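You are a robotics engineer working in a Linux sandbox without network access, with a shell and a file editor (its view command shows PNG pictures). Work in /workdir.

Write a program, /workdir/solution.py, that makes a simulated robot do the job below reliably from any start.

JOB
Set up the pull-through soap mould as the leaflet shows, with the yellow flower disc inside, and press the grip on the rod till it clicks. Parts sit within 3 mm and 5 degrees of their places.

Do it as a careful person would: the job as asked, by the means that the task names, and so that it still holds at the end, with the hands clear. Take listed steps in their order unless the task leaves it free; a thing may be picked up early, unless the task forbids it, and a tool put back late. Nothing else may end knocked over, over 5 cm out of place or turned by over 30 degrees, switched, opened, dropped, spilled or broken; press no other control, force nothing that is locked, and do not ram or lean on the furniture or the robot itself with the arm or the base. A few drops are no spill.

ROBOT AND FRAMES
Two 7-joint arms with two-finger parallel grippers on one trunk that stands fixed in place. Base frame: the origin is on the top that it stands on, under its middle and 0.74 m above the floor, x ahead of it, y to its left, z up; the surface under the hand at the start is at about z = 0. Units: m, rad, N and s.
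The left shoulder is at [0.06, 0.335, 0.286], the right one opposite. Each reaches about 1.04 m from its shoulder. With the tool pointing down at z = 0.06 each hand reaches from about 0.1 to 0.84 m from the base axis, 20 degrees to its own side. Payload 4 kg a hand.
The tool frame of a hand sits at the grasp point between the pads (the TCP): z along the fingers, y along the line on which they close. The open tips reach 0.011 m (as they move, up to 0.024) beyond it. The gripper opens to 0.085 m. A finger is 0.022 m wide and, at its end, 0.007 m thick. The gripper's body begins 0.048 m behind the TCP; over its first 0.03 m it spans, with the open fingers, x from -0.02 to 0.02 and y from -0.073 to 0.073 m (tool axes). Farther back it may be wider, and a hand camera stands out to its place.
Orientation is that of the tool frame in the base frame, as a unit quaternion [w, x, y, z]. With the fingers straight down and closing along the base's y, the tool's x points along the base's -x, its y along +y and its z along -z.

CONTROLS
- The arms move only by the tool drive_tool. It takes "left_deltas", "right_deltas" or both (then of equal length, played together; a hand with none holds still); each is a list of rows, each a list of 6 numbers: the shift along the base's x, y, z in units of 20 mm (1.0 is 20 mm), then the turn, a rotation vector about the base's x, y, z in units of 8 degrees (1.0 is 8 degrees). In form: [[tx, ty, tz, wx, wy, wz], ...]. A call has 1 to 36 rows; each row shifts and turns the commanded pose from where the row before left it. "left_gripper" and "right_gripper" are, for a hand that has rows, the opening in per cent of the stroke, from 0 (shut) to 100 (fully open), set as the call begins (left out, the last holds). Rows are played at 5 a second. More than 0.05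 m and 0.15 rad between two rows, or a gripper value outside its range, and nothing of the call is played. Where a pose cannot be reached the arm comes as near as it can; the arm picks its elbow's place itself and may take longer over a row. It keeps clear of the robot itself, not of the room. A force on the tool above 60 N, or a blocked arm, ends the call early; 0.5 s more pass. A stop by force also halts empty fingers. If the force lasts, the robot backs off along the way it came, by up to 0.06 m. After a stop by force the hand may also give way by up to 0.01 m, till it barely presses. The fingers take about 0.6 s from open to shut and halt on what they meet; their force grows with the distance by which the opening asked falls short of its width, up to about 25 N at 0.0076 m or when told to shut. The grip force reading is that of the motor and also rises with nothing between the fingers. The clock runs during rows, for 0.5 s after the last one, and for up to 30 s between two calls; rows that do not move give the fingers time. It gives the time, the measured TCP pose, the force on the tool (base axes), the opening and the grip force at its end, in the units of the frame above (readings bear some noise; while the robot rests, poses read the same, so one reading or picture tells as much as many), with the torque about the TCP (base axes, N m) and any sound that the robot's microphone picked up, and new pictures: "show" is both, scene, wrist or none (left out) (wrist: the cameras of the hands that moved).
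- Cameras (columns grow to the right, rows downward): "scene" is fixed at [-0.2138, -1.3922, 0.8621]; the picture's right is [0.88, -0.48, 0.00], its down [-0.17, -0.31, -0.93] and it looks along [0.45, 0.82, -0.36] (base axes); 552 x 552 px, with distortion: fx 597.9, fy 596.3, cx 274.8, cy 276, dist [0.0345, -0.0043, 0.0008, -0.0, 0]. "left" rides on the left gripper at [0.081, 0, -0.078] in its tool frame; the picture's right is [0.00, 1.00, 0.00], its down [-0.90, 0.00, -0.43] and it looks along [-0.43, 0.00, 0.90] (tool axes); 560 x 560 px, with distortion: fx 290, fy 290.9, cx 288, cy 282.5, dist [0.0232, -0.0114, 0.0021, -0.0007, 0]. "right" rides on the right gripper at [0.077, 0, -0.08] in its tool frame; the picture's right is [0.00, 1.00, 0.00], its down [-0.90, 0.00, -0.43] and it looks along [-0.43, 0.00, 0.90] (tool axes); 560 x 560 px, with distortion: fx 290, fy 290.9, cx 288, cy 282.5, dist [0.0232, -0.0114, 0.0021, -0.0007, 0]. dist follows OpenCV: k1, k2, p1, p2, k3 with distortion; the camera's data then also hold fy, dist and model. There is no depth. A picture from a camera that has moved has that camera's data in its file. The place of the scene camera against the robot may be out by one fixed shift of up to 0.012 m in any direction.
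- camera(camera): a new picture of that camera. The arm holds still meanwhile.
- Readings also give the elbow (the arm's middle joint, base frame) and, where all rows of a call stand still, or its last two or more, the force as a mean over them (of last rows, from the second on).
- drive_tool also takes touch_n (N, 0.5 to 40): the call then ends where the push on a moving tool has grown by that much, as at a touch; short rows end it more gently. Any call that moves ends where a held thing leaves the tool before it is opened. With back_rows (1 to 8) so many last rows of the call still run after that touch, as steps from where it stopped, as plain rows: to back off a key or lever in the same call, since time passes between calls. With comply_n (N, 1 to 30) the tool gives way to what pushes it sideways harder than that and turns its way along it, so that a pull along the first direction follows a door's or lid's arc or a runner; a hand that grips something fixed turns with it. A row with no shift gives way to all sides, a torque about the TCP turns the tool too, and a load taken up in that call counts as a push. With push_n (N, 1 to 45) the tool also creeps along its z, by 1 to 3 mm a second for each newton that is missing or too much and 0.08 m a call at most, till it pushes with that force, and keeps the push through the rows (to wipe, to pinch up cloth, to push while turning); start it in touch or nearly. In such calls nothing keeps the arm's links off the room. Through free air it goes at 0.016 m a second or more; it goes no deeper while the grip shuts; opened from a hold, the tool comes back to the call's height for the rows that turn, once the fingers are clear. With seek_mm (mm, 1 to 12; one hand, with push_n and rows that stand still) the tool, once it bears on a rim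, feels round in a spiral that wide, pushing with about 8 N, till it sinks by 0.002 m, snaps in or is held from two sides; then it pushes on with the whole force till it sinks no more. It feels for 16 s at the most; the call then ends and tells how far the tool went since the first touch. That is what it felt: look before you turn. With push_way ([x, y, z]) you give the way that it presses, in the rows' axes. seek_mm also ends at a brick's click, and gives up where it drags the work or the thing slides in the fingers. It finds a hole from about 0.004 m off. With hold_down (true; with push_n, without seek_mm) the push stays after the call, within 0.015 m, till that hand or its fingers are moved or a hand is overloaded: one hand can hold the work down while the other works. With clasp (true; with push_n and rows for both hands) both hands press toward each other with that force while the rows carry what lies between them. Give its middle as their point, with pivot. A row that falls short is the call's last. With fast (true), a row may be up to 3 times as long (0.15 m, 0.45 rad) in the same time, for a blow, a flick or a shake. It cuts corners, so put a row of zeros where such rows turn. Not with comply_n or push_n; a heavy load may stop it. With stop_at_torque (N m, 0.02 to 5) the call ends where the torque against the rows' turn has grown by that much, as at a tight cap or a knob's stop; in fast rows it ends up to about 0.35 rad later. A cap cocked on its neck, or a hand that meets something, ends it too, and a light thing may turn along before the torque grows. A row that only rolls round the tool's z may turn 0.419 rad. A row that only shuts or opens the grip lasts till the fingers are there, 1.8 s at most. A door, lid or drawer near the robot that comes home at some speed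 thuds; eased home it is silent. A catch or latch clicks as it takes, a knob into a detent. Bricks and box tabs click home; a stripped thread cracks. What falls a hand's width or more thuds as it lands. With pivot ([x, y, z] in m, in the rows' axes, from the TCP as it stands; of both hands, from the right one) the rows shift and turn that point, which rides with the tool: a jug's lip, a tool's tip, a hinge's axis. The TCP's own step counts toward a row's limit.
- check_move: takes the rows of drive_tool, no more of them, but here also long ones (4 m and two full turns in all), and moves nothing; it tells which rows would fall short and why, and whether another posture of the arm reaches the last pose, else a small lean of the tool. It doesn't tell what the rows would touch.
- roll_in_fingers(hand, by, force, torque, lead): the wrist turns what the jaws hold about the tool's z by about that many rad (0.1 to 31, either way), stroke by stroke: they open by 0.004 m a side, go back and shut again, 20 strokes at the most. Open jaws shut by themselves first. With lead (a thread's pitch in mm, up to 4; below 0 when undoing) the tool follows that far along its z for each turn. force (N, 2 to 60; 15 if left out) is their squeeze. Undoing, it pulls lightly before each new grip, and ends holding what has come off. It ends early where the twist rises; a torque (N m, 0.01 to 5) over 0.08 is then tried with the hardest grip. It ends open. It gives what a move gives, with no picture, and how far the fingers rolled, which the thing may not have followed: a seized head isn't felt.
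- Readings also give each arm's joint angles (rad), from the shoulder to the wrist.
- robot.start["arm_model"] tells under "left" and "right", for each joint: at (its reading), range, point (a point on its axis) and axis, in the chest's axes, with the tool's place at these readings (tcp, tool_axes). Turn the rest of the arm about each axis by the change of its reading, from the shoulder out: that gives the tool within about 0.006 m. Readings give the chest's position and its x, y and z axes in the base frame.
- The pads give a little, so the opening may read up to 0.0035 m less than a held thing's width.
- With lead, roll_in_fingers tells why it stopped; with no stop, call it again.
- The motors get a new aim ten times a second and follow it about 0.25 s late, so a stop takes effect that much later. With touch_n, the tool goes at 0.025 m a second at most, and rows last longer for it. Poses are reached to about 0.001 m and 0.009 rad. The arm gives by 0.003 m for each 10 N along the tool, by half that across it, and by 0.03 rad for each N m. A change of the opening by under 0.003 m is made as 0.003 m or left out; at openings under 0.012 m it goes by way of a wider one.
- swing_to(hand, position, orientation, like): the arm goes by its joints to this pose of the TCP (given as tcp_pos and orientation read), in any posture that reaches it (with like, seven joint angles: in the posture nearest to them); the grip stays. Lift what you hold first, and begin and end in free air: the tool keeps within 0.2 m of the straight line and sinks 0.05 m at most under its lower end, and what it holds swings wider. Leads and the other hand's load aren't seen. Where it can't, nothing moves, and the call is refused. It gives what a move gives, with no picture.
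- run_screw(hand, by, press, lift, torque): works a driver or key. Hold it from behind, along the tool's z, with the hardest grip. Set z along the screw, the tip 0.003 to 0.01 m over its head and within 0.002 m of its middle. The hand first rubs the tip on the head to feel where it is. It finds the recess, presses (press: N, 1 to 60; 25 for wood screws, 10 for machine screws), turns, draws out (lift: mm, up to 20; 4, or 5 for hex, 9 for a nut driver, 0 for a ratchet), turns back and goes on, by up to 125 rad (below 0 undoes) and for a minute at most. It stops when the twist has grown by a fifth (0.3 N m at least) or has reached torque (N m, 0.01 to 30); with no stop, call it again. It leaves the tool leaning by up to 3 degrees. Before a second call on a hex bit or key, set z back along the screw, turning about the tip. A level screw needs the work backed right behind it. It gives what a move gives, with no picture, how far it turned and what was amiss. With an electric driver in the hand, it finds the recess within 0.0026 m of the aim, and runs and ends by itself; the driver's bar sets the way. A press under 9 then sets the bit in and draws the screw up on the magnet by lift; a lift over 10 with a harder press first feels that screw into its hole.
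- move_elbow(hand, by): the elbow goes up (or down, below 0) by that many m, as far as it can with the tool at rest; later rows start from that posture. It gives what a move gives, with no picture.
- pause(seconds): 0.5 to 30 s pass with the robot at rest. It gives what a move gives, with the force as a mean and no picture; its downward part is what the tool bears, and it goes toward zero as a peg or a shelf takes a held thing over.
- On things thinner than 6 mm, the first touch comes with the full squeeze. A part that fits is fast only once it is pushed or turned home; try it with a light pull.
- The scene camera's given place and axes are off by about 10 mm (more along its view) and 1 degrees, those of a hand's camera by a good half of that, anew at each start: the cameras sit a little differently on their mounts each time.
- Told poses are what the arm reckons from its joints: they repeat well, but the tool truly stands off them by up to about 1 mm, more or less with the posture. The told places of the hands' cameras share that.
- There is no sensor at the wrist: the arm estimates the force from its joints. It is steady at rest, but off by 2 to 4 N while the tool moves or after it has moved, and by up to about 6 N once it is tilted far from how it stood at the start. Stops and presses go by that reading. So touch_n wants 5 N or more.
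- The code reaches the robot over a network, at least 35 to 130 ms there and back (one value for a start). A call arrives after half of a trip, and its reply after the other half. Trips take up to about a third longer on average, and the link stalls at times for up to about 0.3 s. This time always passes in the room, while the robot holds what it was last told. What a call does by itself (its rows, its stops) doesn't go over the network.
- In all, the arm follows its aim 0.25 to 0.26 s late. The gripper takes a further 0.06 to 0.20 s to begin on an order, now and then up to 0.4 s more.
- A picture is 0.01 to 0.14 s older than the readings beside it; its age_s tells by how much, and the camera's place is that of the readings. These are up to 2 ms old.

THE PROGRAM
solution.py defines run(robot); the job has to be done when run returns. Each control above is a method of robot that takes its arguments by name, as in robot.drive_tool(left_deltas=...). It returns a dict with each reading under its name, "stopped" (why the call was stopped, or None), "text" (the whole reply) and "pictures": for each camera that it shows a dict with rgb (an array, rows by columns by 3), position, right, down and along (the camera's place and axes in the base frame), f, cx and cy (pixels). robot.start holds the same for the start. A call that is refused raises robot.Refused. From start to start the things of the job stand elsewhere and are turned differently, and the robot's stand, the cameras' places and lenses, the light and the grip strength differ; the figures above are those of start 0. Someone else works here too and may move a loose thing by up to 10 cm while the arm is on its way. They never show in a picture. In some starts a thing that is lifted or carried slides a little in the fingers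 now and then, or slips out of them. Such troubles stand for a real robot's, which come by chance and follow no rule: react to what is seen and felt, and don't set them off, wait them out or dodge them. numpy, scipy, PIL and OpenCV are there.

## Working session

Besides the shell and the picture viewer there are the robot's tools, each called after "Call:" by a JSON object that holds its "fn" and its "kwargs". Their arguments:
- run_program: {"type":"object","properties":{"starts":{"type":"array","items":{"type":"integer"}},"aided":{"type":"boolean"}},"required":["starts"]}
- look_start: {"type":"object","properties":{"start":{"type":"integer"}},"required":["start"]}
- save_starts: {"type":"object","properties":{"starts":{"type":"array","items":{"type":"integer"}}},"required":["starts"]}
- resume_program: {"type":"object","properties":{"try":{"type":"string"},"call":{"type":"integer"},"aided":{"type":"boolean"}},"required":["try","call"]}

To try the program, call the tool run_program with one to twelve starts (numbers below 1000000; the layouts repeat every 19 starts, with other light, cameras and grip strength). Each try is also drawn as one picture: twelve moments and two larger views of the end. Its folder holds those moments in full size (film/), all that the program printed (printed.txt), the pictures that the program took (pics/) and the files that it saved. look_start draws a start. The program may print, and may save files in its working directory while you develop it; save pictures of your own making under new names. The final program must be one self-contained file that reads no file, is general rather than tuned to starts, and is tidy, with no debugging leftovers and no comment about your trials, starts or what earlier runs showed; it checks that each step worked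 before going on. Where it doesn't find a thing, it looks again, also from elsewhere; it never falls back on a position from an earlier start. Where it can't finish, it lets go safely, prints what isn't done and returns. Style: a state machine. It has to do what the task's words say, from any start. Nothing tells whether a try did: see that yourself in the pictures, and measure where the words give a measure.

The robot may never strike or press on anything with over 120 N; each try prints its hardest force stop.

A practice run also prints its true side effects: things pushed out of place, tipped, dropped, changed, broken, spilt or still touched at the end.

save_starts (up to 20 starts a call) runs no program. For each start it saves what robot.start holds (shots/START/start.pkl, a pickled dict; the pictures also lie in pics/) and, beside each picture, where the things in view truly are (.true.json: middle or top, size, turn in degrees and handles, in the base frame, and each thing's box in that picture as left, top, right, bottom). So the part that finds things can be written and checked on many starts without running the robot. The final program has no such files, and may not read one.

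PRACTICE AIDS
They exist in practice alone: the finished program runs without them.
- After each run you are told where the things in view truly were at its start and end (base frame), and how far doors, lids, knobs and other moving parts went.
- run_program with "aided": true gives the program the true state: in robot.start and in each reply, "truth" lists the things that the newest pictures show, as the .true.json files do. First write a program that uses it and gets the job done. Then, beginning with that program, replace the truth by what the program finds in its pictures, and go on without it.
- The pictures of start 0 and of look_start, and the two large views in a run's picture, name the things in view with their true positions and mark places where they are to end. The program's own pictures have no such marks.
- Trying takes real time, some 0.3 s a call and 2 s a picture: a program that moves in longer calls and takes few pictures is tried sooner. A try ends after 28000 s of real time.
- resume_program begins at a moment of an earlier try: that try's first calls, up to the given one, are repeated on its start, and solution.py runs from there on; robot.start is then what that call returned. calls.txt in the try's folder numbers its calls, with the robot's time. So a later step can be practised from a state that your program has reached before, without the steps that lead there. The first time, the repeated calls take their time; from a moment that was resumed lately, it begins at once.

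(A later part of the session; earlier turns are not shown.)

View /tmp/v.png

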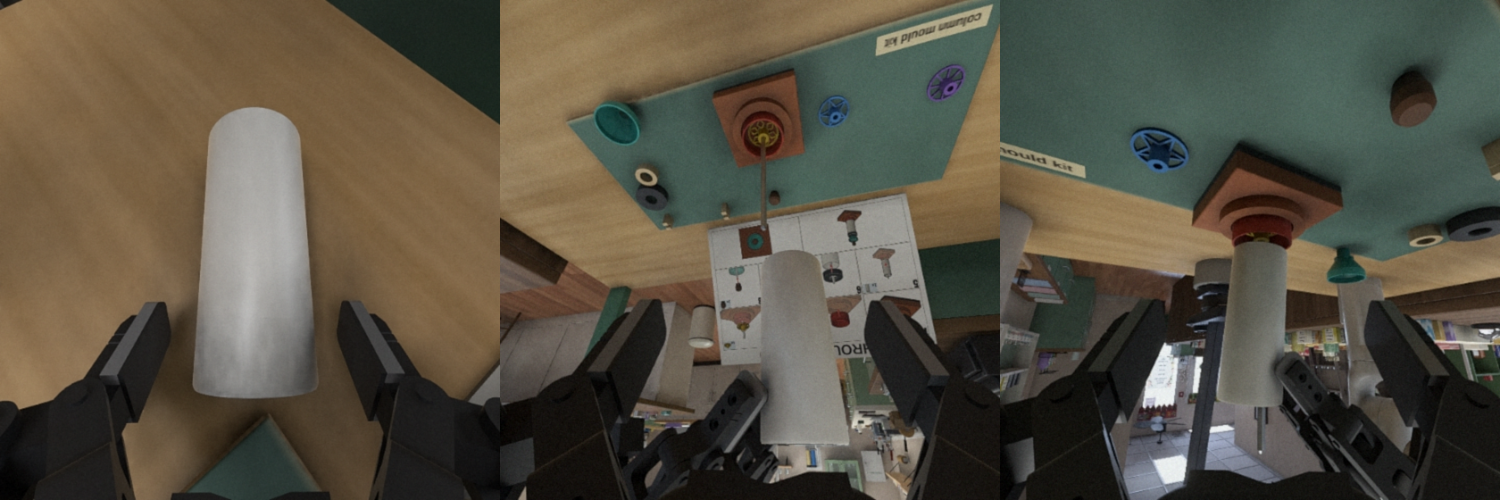

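```bash
cd /workdir && cmp solution.py final_058.py && echo same && wc -l src/*.py && cat src/h_job.py
```

```text
same
   231 src/a_base.py
   121 src/b_shapes.py
   318 src/c_fit.py
   163 src/d_find.py
   233 src/e_plan.py
   186 src/f_hand.py
   249 src/g_cell.py
   651 src/h_job.py
  2152 total


# ----------------------------------------------------------------------------
# The parts
# ----------------------------------------------------------------------------

class Part:
    """How a part is held and where it goes; lengths are given in mm and angles in degrees.

    Its seat is a height in the foot's frame, and it is lined up with each of
    the guides on its way there. The fingers can close on each of the holds
    (width, lower end, upper end). For seating they take the first, with their
    lowest corner at the height low, and each of the leans, best first, tilts
    the hand off the part's axis, with the camera below (+) or above (-). It is
    let go so far over its seat as drop says. If it then stands proud, it is
    pressed home: press gives the fingers' opening, and the height at which
    their tips bear on it.
    """

    def __init__(self, seat, guides, holds, low, leans, drop=0, press=None):
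        self.seat, self.guides, self.leans = seat * MM, guides, leans
        self.holds, self.low, self.drop = np.array(holds) * MM, low * MM, drop * MM
        self.press = press and (press[0] * MM, press[1] * MM)

    def grasp(self, lean):
        """The tool's pose in the part's frame."""
        axes = leaning(0, lean)
        return pinch(self.holds[0][0], self.low - BITE * axes[2, 2] + 0.011 * abs(axes[2, 0]), lean)


# The parts in the leaflet's order; "disc" is the yellow flower disc.
PARTS = {
    "cap": Part(26, ("foot",), [(57, 0, 28)], 16, (0, -15, 15, -30, 30), press=(12, 7)),
    "rod": Part(30, ("cap",), [(6, 70, 140), (6, 20, 60), (6, 50, 90), (6, 120, 160)], 100,
                (-58, -65, -72, 58, -80, -90)),
    "disc": Part(34, ("rod",), [(15, 3, 17), (43, 0, 3)], 4.5, (38, 43), drop=22),
    "pipe": Part(34, ("rod", "cap"), [(50, 0, 120), (50, 0, 50), (50, 70, 120)], 80,
                 (-60, 45, 55, -70, -80), press=(41, 120)),
    "collar": Part(142.3, ("rod", "pipe"), [(57, 0, 17)], 2.5, (28, 35, 42), press=(26, 17)),
    "spout": Part(145.3, ("rod", "collar"), [(56, 38, 47), (20, 0, 14)], 31,
                  (0, -15, 15, -30, 30, -45, 45), press=(18, 22)),
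    "grip": Part(205, ("rod",), [(22, 12, 21)], 8, (0, -15, 15, -30, 30), press=(0, 25)),
}
TURNS = np.array([pose(axes=about("z", azimuth)) for azimuth in range(0, 360, 15)])
RING = np.array([heading(azimuth) for azimuth in range(0, 360, 60)])
TIGHT = ("cap", "pipe")     # the push fits that are pushed home while they are still held
BITE = 0.013                # how far behind their tips the pads close on a part
SPARES = (0.024, 0.01)      # how much wider than a part the fingers open on their way to it, at best and at least
LEANS_AT_BENCH = (-55, 42)  # how far the hand can lean with its fingertips at the bench
GAP = 0.012                 # how far a part stands over a guide while both are looked at
SEEN, SURE = 0.27, 0.45     # the share of a thing's edges that has to be found, and that leaves no doubt
FLUSH = 0.0015              # how proud of its seat a part may stand without being pressed
SAG = 0.08                  # by how many rad the heavy foot sags when it is held by one side
PATIENCE = 14               # how many troubles one part may give

Plan = collections.namedtuple("Plan", "hand width opening runs options to_seat", defaults=[False])


def pinch(width, height, lean, bite=BITE):
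    """The tool pose, in a part's frame, with which the pads close on its axis at this height."""
    axes = leaning(0, lean)
    return pose(height * UP - axes[:, 2] * (fingertip(width) - bite), axes)


def lifted(poses, heights):
    """Runs through the poses raised by each of the heights."""
    runs = np.repeat(poses[:, None], len(heights), axis=1)
    runs[..., 2, 3] += heights
    return runs


def backed(tools, by):
    return tools @ pose(-UP * by)


def slides(hand):
    """Poses to which the load may have slid and turned between the pads, the unchanged one first."""
    tool, shape = hand.pose, hand.load.shape
    reach = np.linalg.norm(apply(hand.grasp, shape.skin), axis=1).max()
    shifts = [(0.008 * x, 0, 0.008 * z) for x, z in itertools.product((0, -1, 1), repeat=2)]
    shifts += [-run * hand.grasp[:3, 2] for run in np.arange(0.016, min(shape.height / 2.5, 0.05), 0.008)]
    return [tool @ pose(shift, rotation([0, turn * min(0.01 / reach, 0.2), 0])) @ hand.grasp
            for shift, turn in itertools.product(shifts, (0, -1, 1))]


def nudges(body):
    """Poses to which a thing may have been nudged on the bench, the unchanged one first."""
    ways = np.vstack([np.zeros(3), RING, 2 * RING, RING + np.roll(RING, 1, axis=0)])
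    return [shifted(body.pose, 0.007 * way) for way in ways]


def leanings(place):
    """Poses of the rod with its head there, upright at first, and then leaning as far as the pipe lets it."""
    return [pose(place, about("z", azimuth) @ about("y", 2 * step))
            for step in range(5) for azimuth in np.linspace(0, 360, max(5 * step, 1), endpoint=False)]


# ----------------------------------------------------------------------------
# Taking and placing
# ----------------------------------------------------------------------------

class Bench(Cell):
    """Plans and moves for taking things and putting them somewhere; the stack names the parts in the mould."""

    def __init__(self, robot):
        super().__init__(robot)
        self.stack, self.hand, self.name = [], None, None

    @property
    def part(self):
        return PARTS[self.name]

    @property
    def foot(self):
        return self.things["foot"]

    def refit(self, bodies, views, reaches=(5, 3, 2, 2)):
        fit(bodies, views, reaches, self.things.values(), play=1.5 * MM)

    def confirm(self, body, least=SEEN):
        if body.support < least:
            raise Missing(body.name, "is not where it was")

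    def over_mould(self, body):
        return "foot" in self.things and norm((body.middle - self.foot.place)[:2]) < 0.025

    def inside_board(self, places):
        """How far inside the board's edge each of the places lies."""
        return (self.board.shape.plate[1, :2] - np.abs(apply(inverse(self.board.pose), places)[:, :2])).min(axis=1)

    def neighbours(self, body):
        """All things but this one as obstacles."""
        return [solid for thing in self.things.values() if thing is not body for solid in solids(thing)]

    def track_rod(self, views):
        """Fit the rod that stands in the cap."""
        rod = self.things["rod"].expect((1.5, 1.5, 1), (1.5, 1.5, 1))
        trials = leanings(self.foot.at(PARTS["rod"].seat))[:None if "pipe" in self.stack + [self.name] else 6]
        fit_among(rod, [rod.pose] + trials, views, self.things.values(), favour=0.04)

    def track_load(self, views):
        """Fit the part in the hand, which may have slid; a disc that went missing may be on the rod."""
        hand, body = self.hand, self.hand.load
        body.expect((5, 2, 5), (1, 10, 2), hand.pose[:3, :3])
        fit_among(body, slides(hand), views, self.things.values())
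        if body.name == "rod":
            fit_ends(body, [SHAPES["rod"]] + [THREADED] * ("disc" in self.last_seen), views, self.things.values())

    def view_mould(self, hand):
        """Look at the mould from two sides, and fit the foot, the rod and the top part; gives the views."""
        def restack():
            for name in self.stack:
                self.things[name].pose = lined_up(self.things[name], foot.at(PARTS[name].seat), foot.axis)

        foot, body = self.foot, self.things[self.stack[-1]]
        rod = [self.things["rod"]] if "rod" in self.stack[:-1] and body.name != "grip" else []
        shown = [foot, body] + rod
        restack()
        points = np.vstack([apply(thing.pose, thing.shape.skin[::7]) for thing in shown])
        self.make_room(hand)
        views = self.look_around(hand, shown, points, (35, 45) if body.name == "disc" else (50, 65))
        self.refit([foot.expect((3, 3, 1), (0.3, 0.3, 3))], views, (7, 5, 3, 2))
        self.confirm(foot)
        restack()
        if rod:
            self.track_rod(views)
        trials = [shifted(body.pose, foot.axis * proud) for proud in np.arange(0, 0.025, 0.004)]
        if body.name == "pipe":
            trials += leanings(body.at(0.008))[6:]
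        fit_among(body.expect((2, 2, 4), (1, 1, 3)), trials, views, self.things.values())
        self.refit(shown, views, (2, 2))
        return views

    def placings(self, hand, grasp):
        """The runs of tool poses that take the part, held like this, down to its seat; and the arm's options."""
        part, guide = self.part, self.things[self.part.guides[0]]
        seated = self.foot.pose @ pose(UP * (part.seat + part.drop)) @ TURNS @ grasp
        arrival = guide.at(guide.shape.height + 0.025 + RUN_DOWN.get(self.name, 0))
        rise = arrival[2] - self.foot.at(part.seat + part.drop)[2]
        runs = np.concatenate([lifted(seated, np.linspace(rise, 0, 4)), backed(seated, 0.07)[:, None]], axis=1)
        obstacles = self.obstacles(hand, [self.things[self.name]], other_arm=False, margin=MM / 2)
        space = Space(hand.kinematics, obstacles, hand_points(min(part.holds[0][0] + 0.014, STROKE), 0.012))
        crossing = np.maximum(hand.outward * seated[:, 1, 2] + 0.5 * np.hypot(*seated[:, :2, 2].T), 0)
        return runs, space.options(runs, 4 * crossing + 0.4 * (1 - hand.outward * seated[:, 1, 0]))

    def reaching(self, hand, body, tools, width, opening, costs):
        """The plan for coming down, with the fingers so far open, to one of these grasps on the body."""
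        points = np.vstack([hand_points(opening, 0.012), hand_points(width, 0.012)])
        crowding = np.maximum(0.02 - clearance(self.neighbours(body), tools, points), 0)
        costs = costs + 200 * crowding + 10 * tools[:, 2, 1] ** 2
        rise = 0.07
        if "rod" in self.stack and self.over_mould(body):
            rise = max(rise, self.things["rod"].at(0.21)[2] - body.lowest)
        runs = lifted(tools, (rise, 0.03, 0))
        space = Space(hand.kinematics, self.obstacles(hand, [body], other_arm=False, margin=MM / 2), points)
        return Plan(hand, width, opening, runs, space.options(runs, costs))

    def gripping(self, hand, body, tools, hold, spare, costs):
        """The plan for those of these grasps that, raised off the bench, still have the hold well between the pads."""
        width, low, high = hold
        opening = min(width + spare, STROKE)
        shut, wide = hand_points(width, 0.012), hand_points(opening, 0.012)
        ground = [room(self.leaflet.pose)[0], fixtures(self.board.pose)[0]]
        tools, first = tools.copy(), tools[:, 2, 3]
        for _ in range(2):
            tools[:, 2, 3] += np.maximum(0.0012 - clearance(ground, tools, np.vstack([shut, wide])), 0)
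        line = (body.at(np.arange(low + MM / 2, high, MM)[:, None]) - tools[:, None, :3, 3]) @ tools[:, :3, :3]
        held = ((np.abs(line[..., 0]) < 0.009) & (np.abs(line[..., 1]) < 0.003)
                & (line[..., 2] < fingertip(width) - (0.0003 if body.name == "rod" else 0.0025)))
        good = (held.sum(axis=1) >= min(4, held.shape[1])) & (clearance(solids(body), tools, shut) > -0.002)
        for run in lifted(tools, (0, 0.015, 0.03)).transpose(1, 0, 2, 3):
            good &= clearance(solids(body), run, wide) > MM
        return self.reaching(hand, body, tools[good], width, opening, (costs + 120 * (tools[:, 2, 3] - first))[good])

    def plans_to_seat(self, hand, spare):
        """Plans for grasps with which the part can go on to its seat."""
        part, body = self.part, self.things[self.name]
        ends = [body.pose] + [body.reversed] * (self.name == "pipe")
        for rank, lean in enumerate(part.leans):
            tools = np.vstack([end @ TURNS @ part.grasp(lean) for end in ends])
            plan = self.gripping(hand, body, tools, part.holds[0], spare, 0.5 * rank)
            onward = plan.options and self.placings(hand, part.grasp(lean))[1][:100]
            if onward:
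                costs, _, postures = columns(onward)
                yield plan._replace(to_seat=True, options=[
                    option._replace(cost=option.cost + (costs + effort(postures - option.posture)).min())
                    for option in plan.options])

    def plans_to_turn(self, hand, spare):
        """Plans for any grasps, the better the more upright they let the part be put down."""
        body = self.things[self.name]
        leans = np.arange(-180, 180, 15)
        tilts = np.repeat(np.abs(leans - np.clip(leans, *LEANS_AT_BENCH)), len(TURNS))
        for hold, (bite, cost) in itertools.product(self.part.holds, ((BITE, 0), (BITE / 3, 2))):
            tools = np.vstack([body.pose @ TURNS @ pinch(hold[0], hold[1:].mean(), lean, bite) for lean in leans])
            downward = tools[:, 2, 2] < -0.5
            yield self.gripping(hand, body, tools[downward], hold, spare, cost + tilts[downward] / 10)

    def plans_by_ends(self, hand, spare):
        """Plans for closing on both ends of the grip, as when it has rolled against something."""
        body = self.things[self.name]
        if self.name == "grip" and abs(body.tilt - 90) < 15:
            length, across = body.shape.height, np.cross(body.axis, UP)
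            place = body.middle + UP * (fingertip(length) - BITE / 2)
            tools = np.array([pose(place + across * aside, leaning(bearing(across) + turn, 0))
                              for turn in (0, 180) for aside in np.linspace(-0.006, 0.006, 5)])
            yield self.reaching(hand, body, tools, length, length + spare, 0)

    def approach(self, body, groups):
        """Bring a hand over the body by the best plan with a free way, group by group; gives the plan and the run."""
        for group in groups:
            plans = sorted((plan for plan in group if plan.options),
                           key=lambda plan: min(option.cost for option in plan.options) + self.chance * RANDOM.random())
            for plan in plans[:4]:
                self.hand = plan.hand
                with contextlib.suppress(Blocked):
                    self.make_room(plan.hand, plan.options)
                    plan.hand.set_fingers(plan.opening)
                    return plan, plan.runs[self.travel(plan.hand, plan.options).index]
        raise Missing(body.name, "cannot be taken by either hand")

    def take(self, body, groups):
        """Close a hand on the body by one of the groups of plans, looking at it all the way down; gives the plan."""
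        plan, (start, _, tool) = self.approach(body, groups)
        hand = plan.hand
        rise, hand.way_out = start[2, 3] - tool[2, 3], [hand.pose]
        for height in (0.03, 0.004, 0):
            middle, axis, view = body.middle, body.axis, self.look(hand)
            self.refit([body.expect((5, 5, 0.3), (0.3, 0.3, 3))], [view], (9, 5, 3, 2, 2))
< truncated lines 281-348 >
        grasps = np.vstack([grasps, grasps @ pose(axes=about("z", 180))])
        space = Space(hand.kinematics, self.obstacles(hand, [foot], other_arm=False), hand_points(opening, 0.012))
        costs = {option.index: option.cost for option in reversed(space.options(way @ grasps[:, None]))}
        tools = foot.pose @ grasps[list(costs)]
        return self.reaching(hand, foot, tools, width, opening, 100 * tools[:, 2, 3] + list(costs.values()))

    def put_down(self):
        """Set the load on a free spot: a long thing lying, any other as near upright as the hand can turn it."""
        hand, body = self.hand, self.hand.load
        rest = 90 if body.shape.height > 0.1 else 0
        points = hand_points(min(hand.opening + 0.015, STROKE), 0.012)
        tools, costs = [], []
        for (rank, spot), azimuth, lean in itertools.product(
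                enumerate(self.free_spots(hand)), range(0, 360, 30), np.linspace(*LEANS_AT_BENCH, 13)):
            tool = pose(axes=leaning(azimuth, lean))
            skin = apply(tool @ hand.grasp, body.shape.skin)
            fall = max(skin[:, 2].min() - apply(tool, points)[:, 2].min() + 0.003, MM)
            tools.append(shifted(tool, spot + UP * fall - [*skin[:, :2].mean(axis=0), skin[:, 2].min()]))
            costs.append(abs(angle((tool @ hand.grasp)[:3, 2], UP) - rest) / 6 + 200 * fall + 0.7 * rank)
        runs = lifted(np.array(tools), (0.07, 0.03, 0))
        self.make_room(hand)
        space = Space(hand.kinematics, self.obstacles(hand, margin=0.01), points)
        start, _, end = runs[self.travel(hand, space.options(runs, np.array(costs))).index]
        hand.way_out = [start]
        hand.drive(end, touch_n=8)
        self.let_go(start)
        self.forget(body.name)


# ----------------------------------------------------------------------------
# The job
# ----------------------------------------------------------------------------

class Job(Bench):
    """A state machine: each state is a method that gives the next one.

    Checked tells whether the top part of the stack was seen in its place, attempts counts the trips to the mould
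    with one grasp, and doubt the troubles since the stack last grew to a new height.
    """

    def __init__(self, robot):
        super().__init__(robot)
        self.checked, self.attempts, self.presses, self.misses, self.height = True, 0, 0, 0, 0
        self.levellings, self.swept = 0, []

    def run(self):
        state = self.orient
        while state:
            try:
                state = state()
            except Trouble as trouble:
                print(f"{state.__name__} ({self.name}): {trouble}")
                if isinstance(trouble, Missing):
                    self.miss(trouble.name)
                self.doubt += 1
                state = self.recover if self.doubt <= PATIENCE and self.board and self.leaflet else self.give_up

    @property
    def due(self):
        return next((name for name in PARTS if name not in self.stack), None)

    @property
    def askew(self):
        """Whether the foot leans; each levelling allows it a little more."""
        return self.foot.tilt > 1 + self.levellings / 2

    @property
    def unlatched(self):
        """Whether the grip is on the rod without having clicked."""
        return "grip" in self.stack and not any(hand.clicks for hand in self.hands)

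    def stack_up(self):
        self.stack.append(self.due)
        self.checked, self.presses, self.misses = False, 0, 0

    def miss(self, name):
        """Have a thing looked for: first in the mould, if that is where it was."""
        if name == "foot" or name in self.stack:
            self.checked = False
        if name == self.due and self.over_mould(self.things[name]):
            self.stack_up()
        elif name not in self.stack:
            self.forget(name)

    def loose(self):
        """The names of the things that lie about."""
        held = [hand.load.name for hand in self.hands if hand.load]
        return [name for name in THINGS if name not in self.stack + held]

    def orient(self):
        """Find the board, the leaflet and the things."""
        if not self.find_sheets():
            raise Trouble("the kit is nowhere to be seen")
        self.calibrate(self.survey())
        return self.choose

    def choose(self):
        """Decide on the next step."""
        for name in ("foot", self.due):
            if name and name not in self.things:
                self.forget(name)
        if self.stack and not self.checked and "foot" in self.things:
            return self.inspect
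        if self.lost:
            return self.search
        self.name = self.due
        if self.due is None:
            return self.finish
        load = self.hand and self.hand.load
        if self.askew and not self.stack:
            return self.set_aside if load else self.level_foot
        if load:
            return self.carry if load.name == self.due else self.set_aside
        return self.fetch

    def search(self):
        """Look for the first of the lost things; the next part may also have gone into the mould."""
        name = self.lost[0]
        views = self.look_for(name)
        self.lost.remove(name)
        if name not in self.things:
            if name == self.due and "foot" in self.things:
                self.things[name] = Body(name, self.foot.pose @ pose(UP * PARTS[name].seat))
                self.stack_up()
            raise Trouble(f"the {name} does not show on the bench")
        self.review(views, [other for other in self.loose() if other != name])
        return self.choose

    def level_foot(self):
        """Lift the foot, and set it where it stands level."""
        foot, (way, blocking) = self.foot, self.levelling_way()
        if blocking:
            self.name = blocking[0]
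            return self.clear_way
        hand = self.take(foot, [[self.plan_to_level(hand, way) for hand in self.hands]]).hand
        against_sag = unit(UP - SAG * heading(bearing(foot.place - hand.pose[:3, 3])))
        for place in (np.r_[foot.place[:2], way[0, 2, 3]], way[-2, :3, 3]):
            hand.drive(hand.bringing(lined_up(foot, place, against_sag)), pace=0.005)
        hand.drive(hand.bringing(way[-1]), pace=0.003)
        self.let_go(backed(hand.pose, 0.07))
        views = self.look_around(hand, [foot], apply(foot.pose, foot.shape.skin[::7]), (30, 45))
        self.refit([foot.expect((8, 8, 2), (2, 2, 8))], views, (12, 8, 5, 3, 2, 2))
        self.confirm(foot)
        self.levellings += 1
        if self.askew:
            raise Trouble("the foot does not stand level")
        return self.choose

    def clear_way(self):
        """Take up a part that is in the foot's way."""
        self.take(self.things[self.name],
                  ([plan for hand in self.hands for plan in self.plans_to_turn(hand, spare)] for spare in SPARES))
        self.hand.withdraw()
        return self.set_aside

    def fetch(self):
        """Take the next part and lift it, in order to seat it if it lies so that it can be."""
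        body = self.things[self.name]
        planners = (self.plans_to_seat, self.plans_to_turn, self.plans_by_ends)
        plan = self.take(body, ([plan for hand in self.hands for plan in planner(hand, spare)]
                                for spare in SPARES for planner in planners))
        hand, self.attempts = self.hand, 0
        if self.name == "pipe" and inverse(hand.grasp)[2, 3] < body.shape.height / 2:
            hand.grasp = inverse(hand.pose) @ body.reversed
        hand.withdraw()
        return self.carry if plan.to_seat else self.set_aside

    def set_aside(self):
        """Put the load down, to be taken anew."""
        self.put_down()
        self.doubt += 1
        return self.recover if self.doubt <= PATIENCE else self.give_up

    def carry(self):
        """Bring the part over the mould, unless this grasp will not do."""
        hand = self.hand
        runs, options = self.placings(hand, inverse(hand.grasp))
        self.attempts += 1
        if not options or self.attempts > 4:
            return self.set_aside
        self.make_room(hand, options)
        run = runs[self.travel(hand, options).index]
        postures = [hand.posture[None]]
        for tool in run:
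            postures.append(hand.kinematics.follow(postures[-1], tool[None])[0])
        hand.way_out, self.swept = [hand.pose], hand.bulk(np.vstack(postures[2:]))
        return self.aim

    def aim(self):
        """Line the part up with one guide after the other, as the other hand sees them."""
        hand, body, axis = self.hand, self.hand.load, self.foot.axis
        for guide in (self.things[name] for name in self.part.guides):
            top = guide.shape.height
            if guide.name != self.part.guides[0]:
                hand.lower(guide, [top + GAP], axis)
            points = np.vstack([apply(thing.pose, RING * min(thing.shape.radius, 0.02) + UP * height)
                                for thing, height in ((body, 0), (body, 0.015), (guide, top), (guide, top - 0.015))])
            views = self.look_around(self.other(hand), [body, guide], points, (55, 70), self.swept)
            self.track_load(views + [self.look(hand)])
            if body.support < SEEN:
                raise Trouble(f"the {body.name} cannot be made out in the hand")
            if guide.name == "rod":
                self.track_rod(views)
            else:
                self.refit([guide.expect((3, 3, 1), (0.3, 0.3, 3))], views, (7, 5, 3))
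            self.refit([body, guide], views, (2, 2))
            self.confirm(guide)
            if guide.name != "rod":
                guide.pose = lined_up(guide, guide.at(top) - top * axis, axis)
            hand.grasp = inverse(hand.pose) @ body.pose
            if body.tilt > 90:
                raise Trouble(f"the {body.name} is upside down in the hand")
            hand.lower(guide, top + np.array([0.01, 0.007, 0.004, 0.001]), guide.axis if self.name == "disc" else axis)
        return self.seat

    def seat(self):
        """Take the part down to its seat with a light push, a tight one then with a firm push, and let go."""
        hand, part, foot = self.hand, self.part, self.foot
        body, guide = hand.load, self.things[part.guides[-1]]
        top, end = guide.shape.height, part.seat + part.drop - foot.axis @ (guide.place - foot.place)
        for each in self.hands:
            each.clicks = 0
        hand.lower(guide, np.arange(top - 0.004, end + 0.02, -0.04) if part.drop else [], guide.axis)
        goal = shifted(hand.pose, guide.at(end - (0.004 if part.press else 0.001)) - body.place)
        touched = hand.drive(goal, pace=0.004, touch_n=12 if part.press else 8)
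        proud = foot.axis @ (body.place - guide.at(end))
        if touched and proud > (top - end - 0.0025 if part.press else 0.002):
            raise Trouble(f"the {body.name} caught on the {guide.name}")
        if self.name in TIGHT:
            hand.push(hand.pose[2, 3] - proud, FIRM)
            proud = foot.axis @ (body.place - guide.at(end))
        self.stack_up()
        body.pose = lined_up(body, guide.at(end) + foot.axis * (max(proud, 0) - part.drop), foot.axis)
        self.let_go(backed(hand.pose, 0.07))
        return self.press if self.unlatched else self.inspect

    def press(self):
        """Press the top part home with the fingertips, harder each time."""
        hand, body, foot = self.hand, self.things[self.name], self.foot
        opening, height = self.part.press
        proud = max(foot.axis @ (body.place - foot.place) - self.part.seat, 0)
        home = pose(body.at(height) + foot.axis * (fingertip(opening) - proud), foot.pose[:3, :3] @ leaning(0, 0))
        runs = lifted(home @ TURNS, (0.09, 0.045, proud + 0.003))
        self.make_room(hand)
        hand.set_fingers(opening)
        obstacles = self.obstacles(hand, [foot] + [self.things[name] for name in self.stack])
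        space = Space(hand.kinematics, obstacles, hand.points(pitch=0.012))
        run = runs[self.travel(hand, space.options(runs)).index]
        hand.way_out = [hand.pose]
        for above in (0.006, 0):
            if hand.drive(shifted(run[-1], UP * above), touch_n=10):
                hand.drive(shifted(hand.pose, UP * 0.004))
                break
        hand.push(home[2, 3], HARDEST if self.unlatched else FIRM + 10 * self.presses)
        self.presses += 1
        hand.withdraw()
        hand.set_fingers(STROKE)
        return self.inspect

    def inspect(self):
        """Check where the top part sits; if it is twice seen to be wrong, it has to be put in anew."""
        self.name = self.stack[-1]
        body, holding = self.things[self.name], self.hand.load is not None
        views = self.view_mould(self.other(self.hand) if holding else self.hand)
        offset = apply(inverse(self.foot.pose), body.place) - UP * self.part.seat
        tilt, seen = angle(body.axis, self.foot.axis), body.support > SEEN
        proud = offset[2] > FLUSH or tilt > 2 or self.unlatched
        if seen and proud and self.part.press and self.presses < 3 and not holding:
            return self.press
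        if not seen or norm(offset) > 0.003 or tilt > 5:
            self.misses += 1
            if self.misses > 1:
                self.stack.pop()
                self.misses, self.checked = 0, seen
                if not seen:
                    self.forget(self.name)
            raise Trouble(f"the {self.name} " + ("does not sit in its place" if seen else "does not show in the mould"))
        if len(self.stack) > self.height:
            self.height, self.doubt = len(self.stack), 0
        self.checked, self.misses = True, 0
        self.review(views, self.loose())
        return self.choose

    def recover(self):
        """Get both hands out of the way, and go on from what is known."""
        hand = self.hand or self.hands[0]
        self.rise(self.other(hand))
        self.rise(hand)
        self.make_room(hand)
        for hand in self.hands:
            if not hand.load:
                hand.set_fingers(STROKE)
        return self.choose

    def finish(self):
        self.make_room(self.hand)
        self.park(self.hand)
        print("Not done: the grip has not clicked." if self.unlatched else "The mould is set up.")

    def give_up(self):
        """Put down what is held, clear the hands away, and tell what is not done."""
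        if self.hand and self.hand.load:
            with contextlib.suppress(Trouble):
                self.hand.withdraw()
                self.put_down()
        for hand in self.hands if self.board and self.leaflet else ():
            with contextlib.suppress(Trouble):
                self.park(hand)
        done = self.stack if self.checked else self.stack[:-1]
        print("Not done: the " + ", ".join(name for name in PARTS if name not in done) + ".")


def run(robot):
    Job(robot).run()
```

```bash
cd /workdir && sed -n 268,352p src/h_job.py; cat src/f_hand.py
```

```text
            middle, axis, view = body.middle, body.axis, self.look(hand)
            self.refit([body.expect((5, 5, 0.3), (0.3, 0.3, 3))], [view], (9, 5, 3, 2, 2))
            if body.support < SURE and height > 0.01 and body.name != "rod":
                fit_among(body, nudges(body), [view], self.things.values())
            self.confirm(body, SEEN if height else SEEN / 2)     # from nearest, the outline may be faint
            tool = pose(body.middle, swing(axis, body.axis)) @ shifted(tool, -middle)
            if hand.drive(shifted(tool, UP * height), touch_n=12):
                if height:
                    raise Missing(body.name, "could not be reached")
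                hand.drive(shifted(hand.pose, UP * MM))
        hand.set_fingers(0)
        if abs(hand.opening - plan.width) > 0.004:
            hand.set_fingers(plan.opening)
            raise Missing(body.name, "did not come between the fingers")
        hand.load, hand.grasp, hand.width = body, inverse(hand.pose) @ body.pose, plan.width
        hand.way_out = [shifted(hand.pose, UP * rise)]
        return plan

    def let_go(self, way_out):
        hand = self.hand
        hand.load, hand.way_out = None, [way_out]
        hand.set_fingers(hand.opening + 0.015)
        hand.withdraw()
        hand.set_fingers(STROKE)

    def free_spots(self, hand):
        """Places on the board or the bench that lie well away from the board's edge and from all things."""
        spots = np.mgrid[0.22:0.4:0.02, -0.3:0.52:0.02, 0:1].reshape(3, -1).T
        inside = self.inside_board(spots)
        spots[inside > 0, 2] = BOARD_TOP
        things = fixtures(self.board.pose)[1:] + standing_things(self.leaflet.pose) + self.neighbours(hand.load)
        around = np.min([solid.distance(spots + UP * up) for solid in things for up in (0.01, 0.1)], axis=0)
        afar = np.abs(spots[:, 1] - 0.1 - 0.1 * hand.outward)
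        merit = np.minimum(np.minimum(around, 2 * np.abs(inside)), 0.11) - 0.05 * afar
        chosen = []
        for spot in spots[np.argsort(-merit + 0.01 * self.chance * RANDOM.random(len(spots)))]:
            if len(chosen) < 4 and all(norm(spot - other) > 0.06 for other in chosen):
                chosen.append(spot)
        return chosen

    def levelling_way(self):
        """Poses that take the foot well onto the board, and the names of the parts that are in their way.

        Held by one side, the foot may sag till it drags, so it is lifted only a little, and over nothing.
        """
        foot = self.foot
        flat = lined_up(foot, np.r_[foot.place[:2], BOARD_TOP], UP)
        shifts = np.mgrid[-0.14:0.14:0.004, -0.14:0.14:0.004, 0:1].reshape(3, -1).T
        shifts = shifts[self.inside_board(foot.place + shifts) > 0.035 + 0.002 * self.levellings]
        if not len(shifts):
            raise Trouble("the foot is too far from the board")
        lines = np.array([[shifted(flat, share * shift) for share in np.linspace(0, 1, 5)] for shift in shifts])

        def crowding(obstacles):
            rooms = np.array([clearance(obstacles, step, foot.shape.skin) for step in lines.transpose(1, 0, 2, 3)])
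            blocked = (rooms[-1] < 0.004) | (rooms.min(axis=0) < np.minimum(rooms[0] - MM, 0.004))
            return blocked + 2 * np.maximum(0.02 - rooms[-1], 0)

        parts = {name: crowding(solids(body)) for name, body in self.things.items() if name in PARTS}
        others = [solid for name in ("star", "wheel") if name in self.things for solid in solids(self.things[name])]
        best = np.argmin(np.linalg.norm(shifts, axis=1) + crowding(fixtures(self.board.pose)[1:] + others)
                         + 3 * np.maximum(0.04 - self.inside_board(foot.place + shifts), 0)
                         + np.minimum(list(parts.values()), 0.05 + 0.02 * self.doubt).sum(axis=0))
        way = np.vstack([shifted(line, 0.015 * UP)[None] for line in lines[best]] + [lines[best, -1:]])
        return way, [name for name, costs in parts.items() if costs[best] >= 1]

    def plan_to_level(self, hand, way):
        """The plan for those grasps on the wall of the foot's socket with which the hand can go this way."""
        foot, width, opening = self.foot, 0.014, 0.036
        grasps = TURNS @ pose((0, 0.0352, 0.0265 + fingertip(width)), leaning(0, 0))
        grasps = np.vstack([grasps, grasps @ pose(axes=about("z", 180))])
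        space = Space(hand.kinematics, self.obstacles(hand, [foot], other_arm=False), hand_points(opening, 0.012))
        costs = {option.index: option.cost for option in reversed(space.options(way @ grasps[:, None]))}
        tools = foot.pose @ grasps[list(costs)]
        return self.reaching(hand, foot, tools, width, opening, 100 * tools[:, 2, 3] + list(costs.values()))

    def put_down(self):
        """Set the load on a free spot: a long thing lying, any other as near upright as the hand can turn it."""
        hand, body = self.hand, self.hand.load
        rest = 90 if body.shape.height > 0.1 else 0
        points = hand_points(min(hand.opening + 0.015, STROKE), 0.012)
        tools, costs = [], []
        for (rank, spot), azimuth, lean in itertools.product(
                enumerate(self.free_spots(hand)), range(0, 360, 30), np.linspace(*LEANS_AT_BENCH, 13)):
            tool = pose(axes=leaning(azimuth, lean))


# ----------------------------------------------------------------------------
# One arm
# ----------------------------------------------------------------------------

TOUCHED, LET_GO = "as much as was asked", "left the tool"
GIVE = 0.0002       # how far the arm gives sideways, in m for each N
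FIRM, HARDEST = 20, 45      # presses, in N
RUN_DOWN = {"pipe": 0.03}   # the room that is kept under a part which may run down between the pads


class Trouble(Exception):
    """A step did not go as planned."""


class Refusal(Trouble):
    """The robot refused a call, and nothing moved."""


class Blocked(Trouble):
    """No free way was found for an arm."""


class Missing(Trouble):
    """A thing is not where it was thought to be."""

    def __init__(self, name, why):
        super().__init__(f"the {name} {why}")
        self.name = name


def lined_up(body, place, axis):
    """The body's pose at this place and along this axis, turned as little as can be."""
    return pose(place, swing(body.axis, axis) @ body.pose[:3, :3])


class Hand:
    """An arm with its gripper, its camera and its load; readings is shared by both arms."""

    def __init__(self, robot, readings, side):
        self.robot, self.readings, self.side = robot, readings, side
        self.outward = 1 if side == "left" else -1
        self.kinematics = Kinematics(robot.start, side)
        self.lens = Lens()
        self.load, self.grasp, self.width, self.way_out = None, None, 0, []
        self.clicks = 0

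    def reading(self, name):
        return np.array(self.readings[f"{self.side}_{name}"], float)

    @property
    def pose(self):
        return pose(self.reading("tcp_pos"), Rotation.from_quat(np.roll(self.reading("orientation"), -1)).as_matrix())

    @property
    def posture(self):
        return self.reading("joint angles")

    @property
    def opening(self):
        return float(self.reading("opening"))

    def boxes(self):
        """The hand as blocks in the base frame."""
        tool = self.pose
        return [Block(tool @ frame, half) for frame, half in hand_boxes(self.opening)]

    def limbs(self):
        """The arm as blocks in the base frame."""
        tool, points, _ = (a[0] for a in self.kinematics.forward(self.posture[None]))
        joints = [self.kinematics.shoulder * [1, 1, 0], points[1], points[3], points[5], apply(tool, -0.145 * UP)]
        return [Block(pose((a + b) / 2, swing(UP, unit(b - a))), (0.048, 0.048, norm(b - a) / 2 + end))
                for a, b, end in zip(joints, joints[1:], (0, 0.05, 0.05, 0))]

    def bulk(self, postures):
        """The arm and its hand in these postures as obstacles."""
        tools, centres, radii = self.kinematics.links(postures)
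        return [Balls(centres.reshape(-1, 3), np.tile(radii, len(postures)))] + [
            Block.between((-0.055, -0.075, -0.17), (0.1, 0.075, 0.025), tool) for tool in tools]

    def points(self, opening=None, pitch=0.02):
        """Points on the hand and its load in the tool frame."""
        points = hand_points(self.opening if opening is None else opening, pitch)
        if not self.load:
            return points
        shape, run = self.load.shape, RUN_DOWN.get(self.load.name, 0)
        return np.vstack([points, apply(self.grasp, shape.skin - UP * run * (1 - shape.skin[:, 2:] / shape.height))])

    def bringing(self, where):
        """The tool pose that puts the load there."""
        return where @ inverse(self.grasp)

    def call(self, control, **arguments):
        """Use a control; gives why it was stopped, unless that or a lost load is a Trouble.

        Fingers that have lost their load may have shut on the standing rod, so they are opened again at once.
        """
        try:
            reply = getattr(self.robot, control)(**arguments)
        except self.robot.Refused as refusal:
            raise Refusal(f"{control} was refused: {refusal}") from None
        self.readings.update(reply)
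        self.clicks += any(sound in str(reply.get("heard")) for sound in ("click", "snap"))
        stopped = reply["stopped"] or ""
        if self.load:
            self.load.pose = self.pose @ self.grasp
            if self.opening < min(self.width - 0.0035, 0.008) or LET_GO in stopped:
                body, self.load = self.load, None
                self.set_fingers(self.width + 0.004)
                raise Missing(body.name, "slipped out of the fingers")
        if stopped and LET_GO not in stopped and TOUCHED not in stopped:
            raise Trouble(f"the {self.side} arm {stopped}")
        return stopped

    def picture(self):
        self.call("camera", camera=self.side)
        return self.readings["pictures"][self.side]

    def rows(self, rows, **options):
        return self.call("drive_tool", **{f"{self.side}_deltas": np.asarray(rows, float).tolist()}, **options)

    def drive(self, goal, pace=0.01, **options):
        """Go straight to the goal by so many m a row; tells whether a touch ended the move."""
        for _ in range(3):
            tool = self.pose
            shift, turn = goal[:3, 3] - tool[:3, 3], rotation_vector(goal[:3, :3] @ tool[:3, :3].T)
            count = min(int(max(norm(shift) / pace, norm(turn) / 0.06)) + 1, 36)
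            stopped = self.rows([np.r_[shift / 0.02, np.degrees(turn) / 8] / count] * count, **options)
            if LET_GO not in stopped:
                break
        return TOUCHED in stopped

    def lower(self, guide, heights, axis):
        """Take the load down through these heights on the guide's axis, putting its lower end right at each."""
        for step, height in enumerate(heights):
            goal = self.bringing(lined_up(self.load, guide.at(height), axis))
            if self.drive(shifted(self.pose, guide.at(height) - self.load.place) if step else goal, touch_n=10):
                raise Trouble(f"the {self.load.name} caught on its way down")

    def set_fingers(self, opening):
        self.rows(np.zeros((2, 6)), **{f"{self.side}_gripper": float(np.clip(100 * opening / STROKE, 0, 100))})

    def push(self, level, least):
        """Press down step by step: till a click, or till the hand rests at this level with at least so many N.

        Under load the arm bows sideways. Each step makes up for that, and the load is taken off the way it came.
        """
        start, idle, clicks = self.pose[:3, 3], self.reading("force"), self.clicks
        place, aim, force = start, start, np.zeros(3)
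        while self.clicks == clicks and force[2] < HARDEST and place[2] > level - 0.005 and aim[2] > level - 0.025:
            step = np.r_[(start - place + GIVE * force)[:2], -0.0015]
            self.rows([np.r_[step / 0.02, 0, 0, 0]])
            sunk = place[2] - self.pose[2, 3]
            place, aim, force = self.pose[:3, 3], aim + step, self.reading("force") - idle
            if force[2] > least and sunk < 0.0006 and place[2] < level + 0.0015:
                break
        self.drive(shifted(self.pose, place - aim))

    def withdraw(self):
        """Go back out of the work the way that was noted on entering it."""
        while self.way_out:
            self.drive(self.way_out.pop())

    def swing(self, q, splits=4):
        """Go to this posture by the joints, in halves if the robot will not do it at once."""
        tool = self.kinematics.forward(q[None])[0][0]
        orientation = np.roll(Rotation.from_matrix(tool[:3, :3]).as_quat(), 1)
        try:
            for _ in range(2):
                if not self.call("swing_to", hand=self.side, position=tool[:3, 3].tolist(),
                                 orientation=orientation.tolist(), like=q.tolist()):
                    return
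        except Refusal:
            if not splits:
                raise
            self.swing((self.posture + q) / 2, splits - 1)
            self.swing(q, splits - 1)

    def swing_along(self, path):
        """Go through the postures, in pieces short enough for the tool to run nearly straight."""
        for start, goal in zip(path, path[1:]):
            places = self.kinematics.forward(np.linspace(start, goal, 9))[0][:, :3, 3]
            bow = np.linalg.norm(places - np.linspace(places[0], places[-1], 9), axis=1).max()
            for q in np.linspace(start, goal, int(np.sqrt(bow / 0.045)) + 2)[1:]:
                self.swing(q)
```

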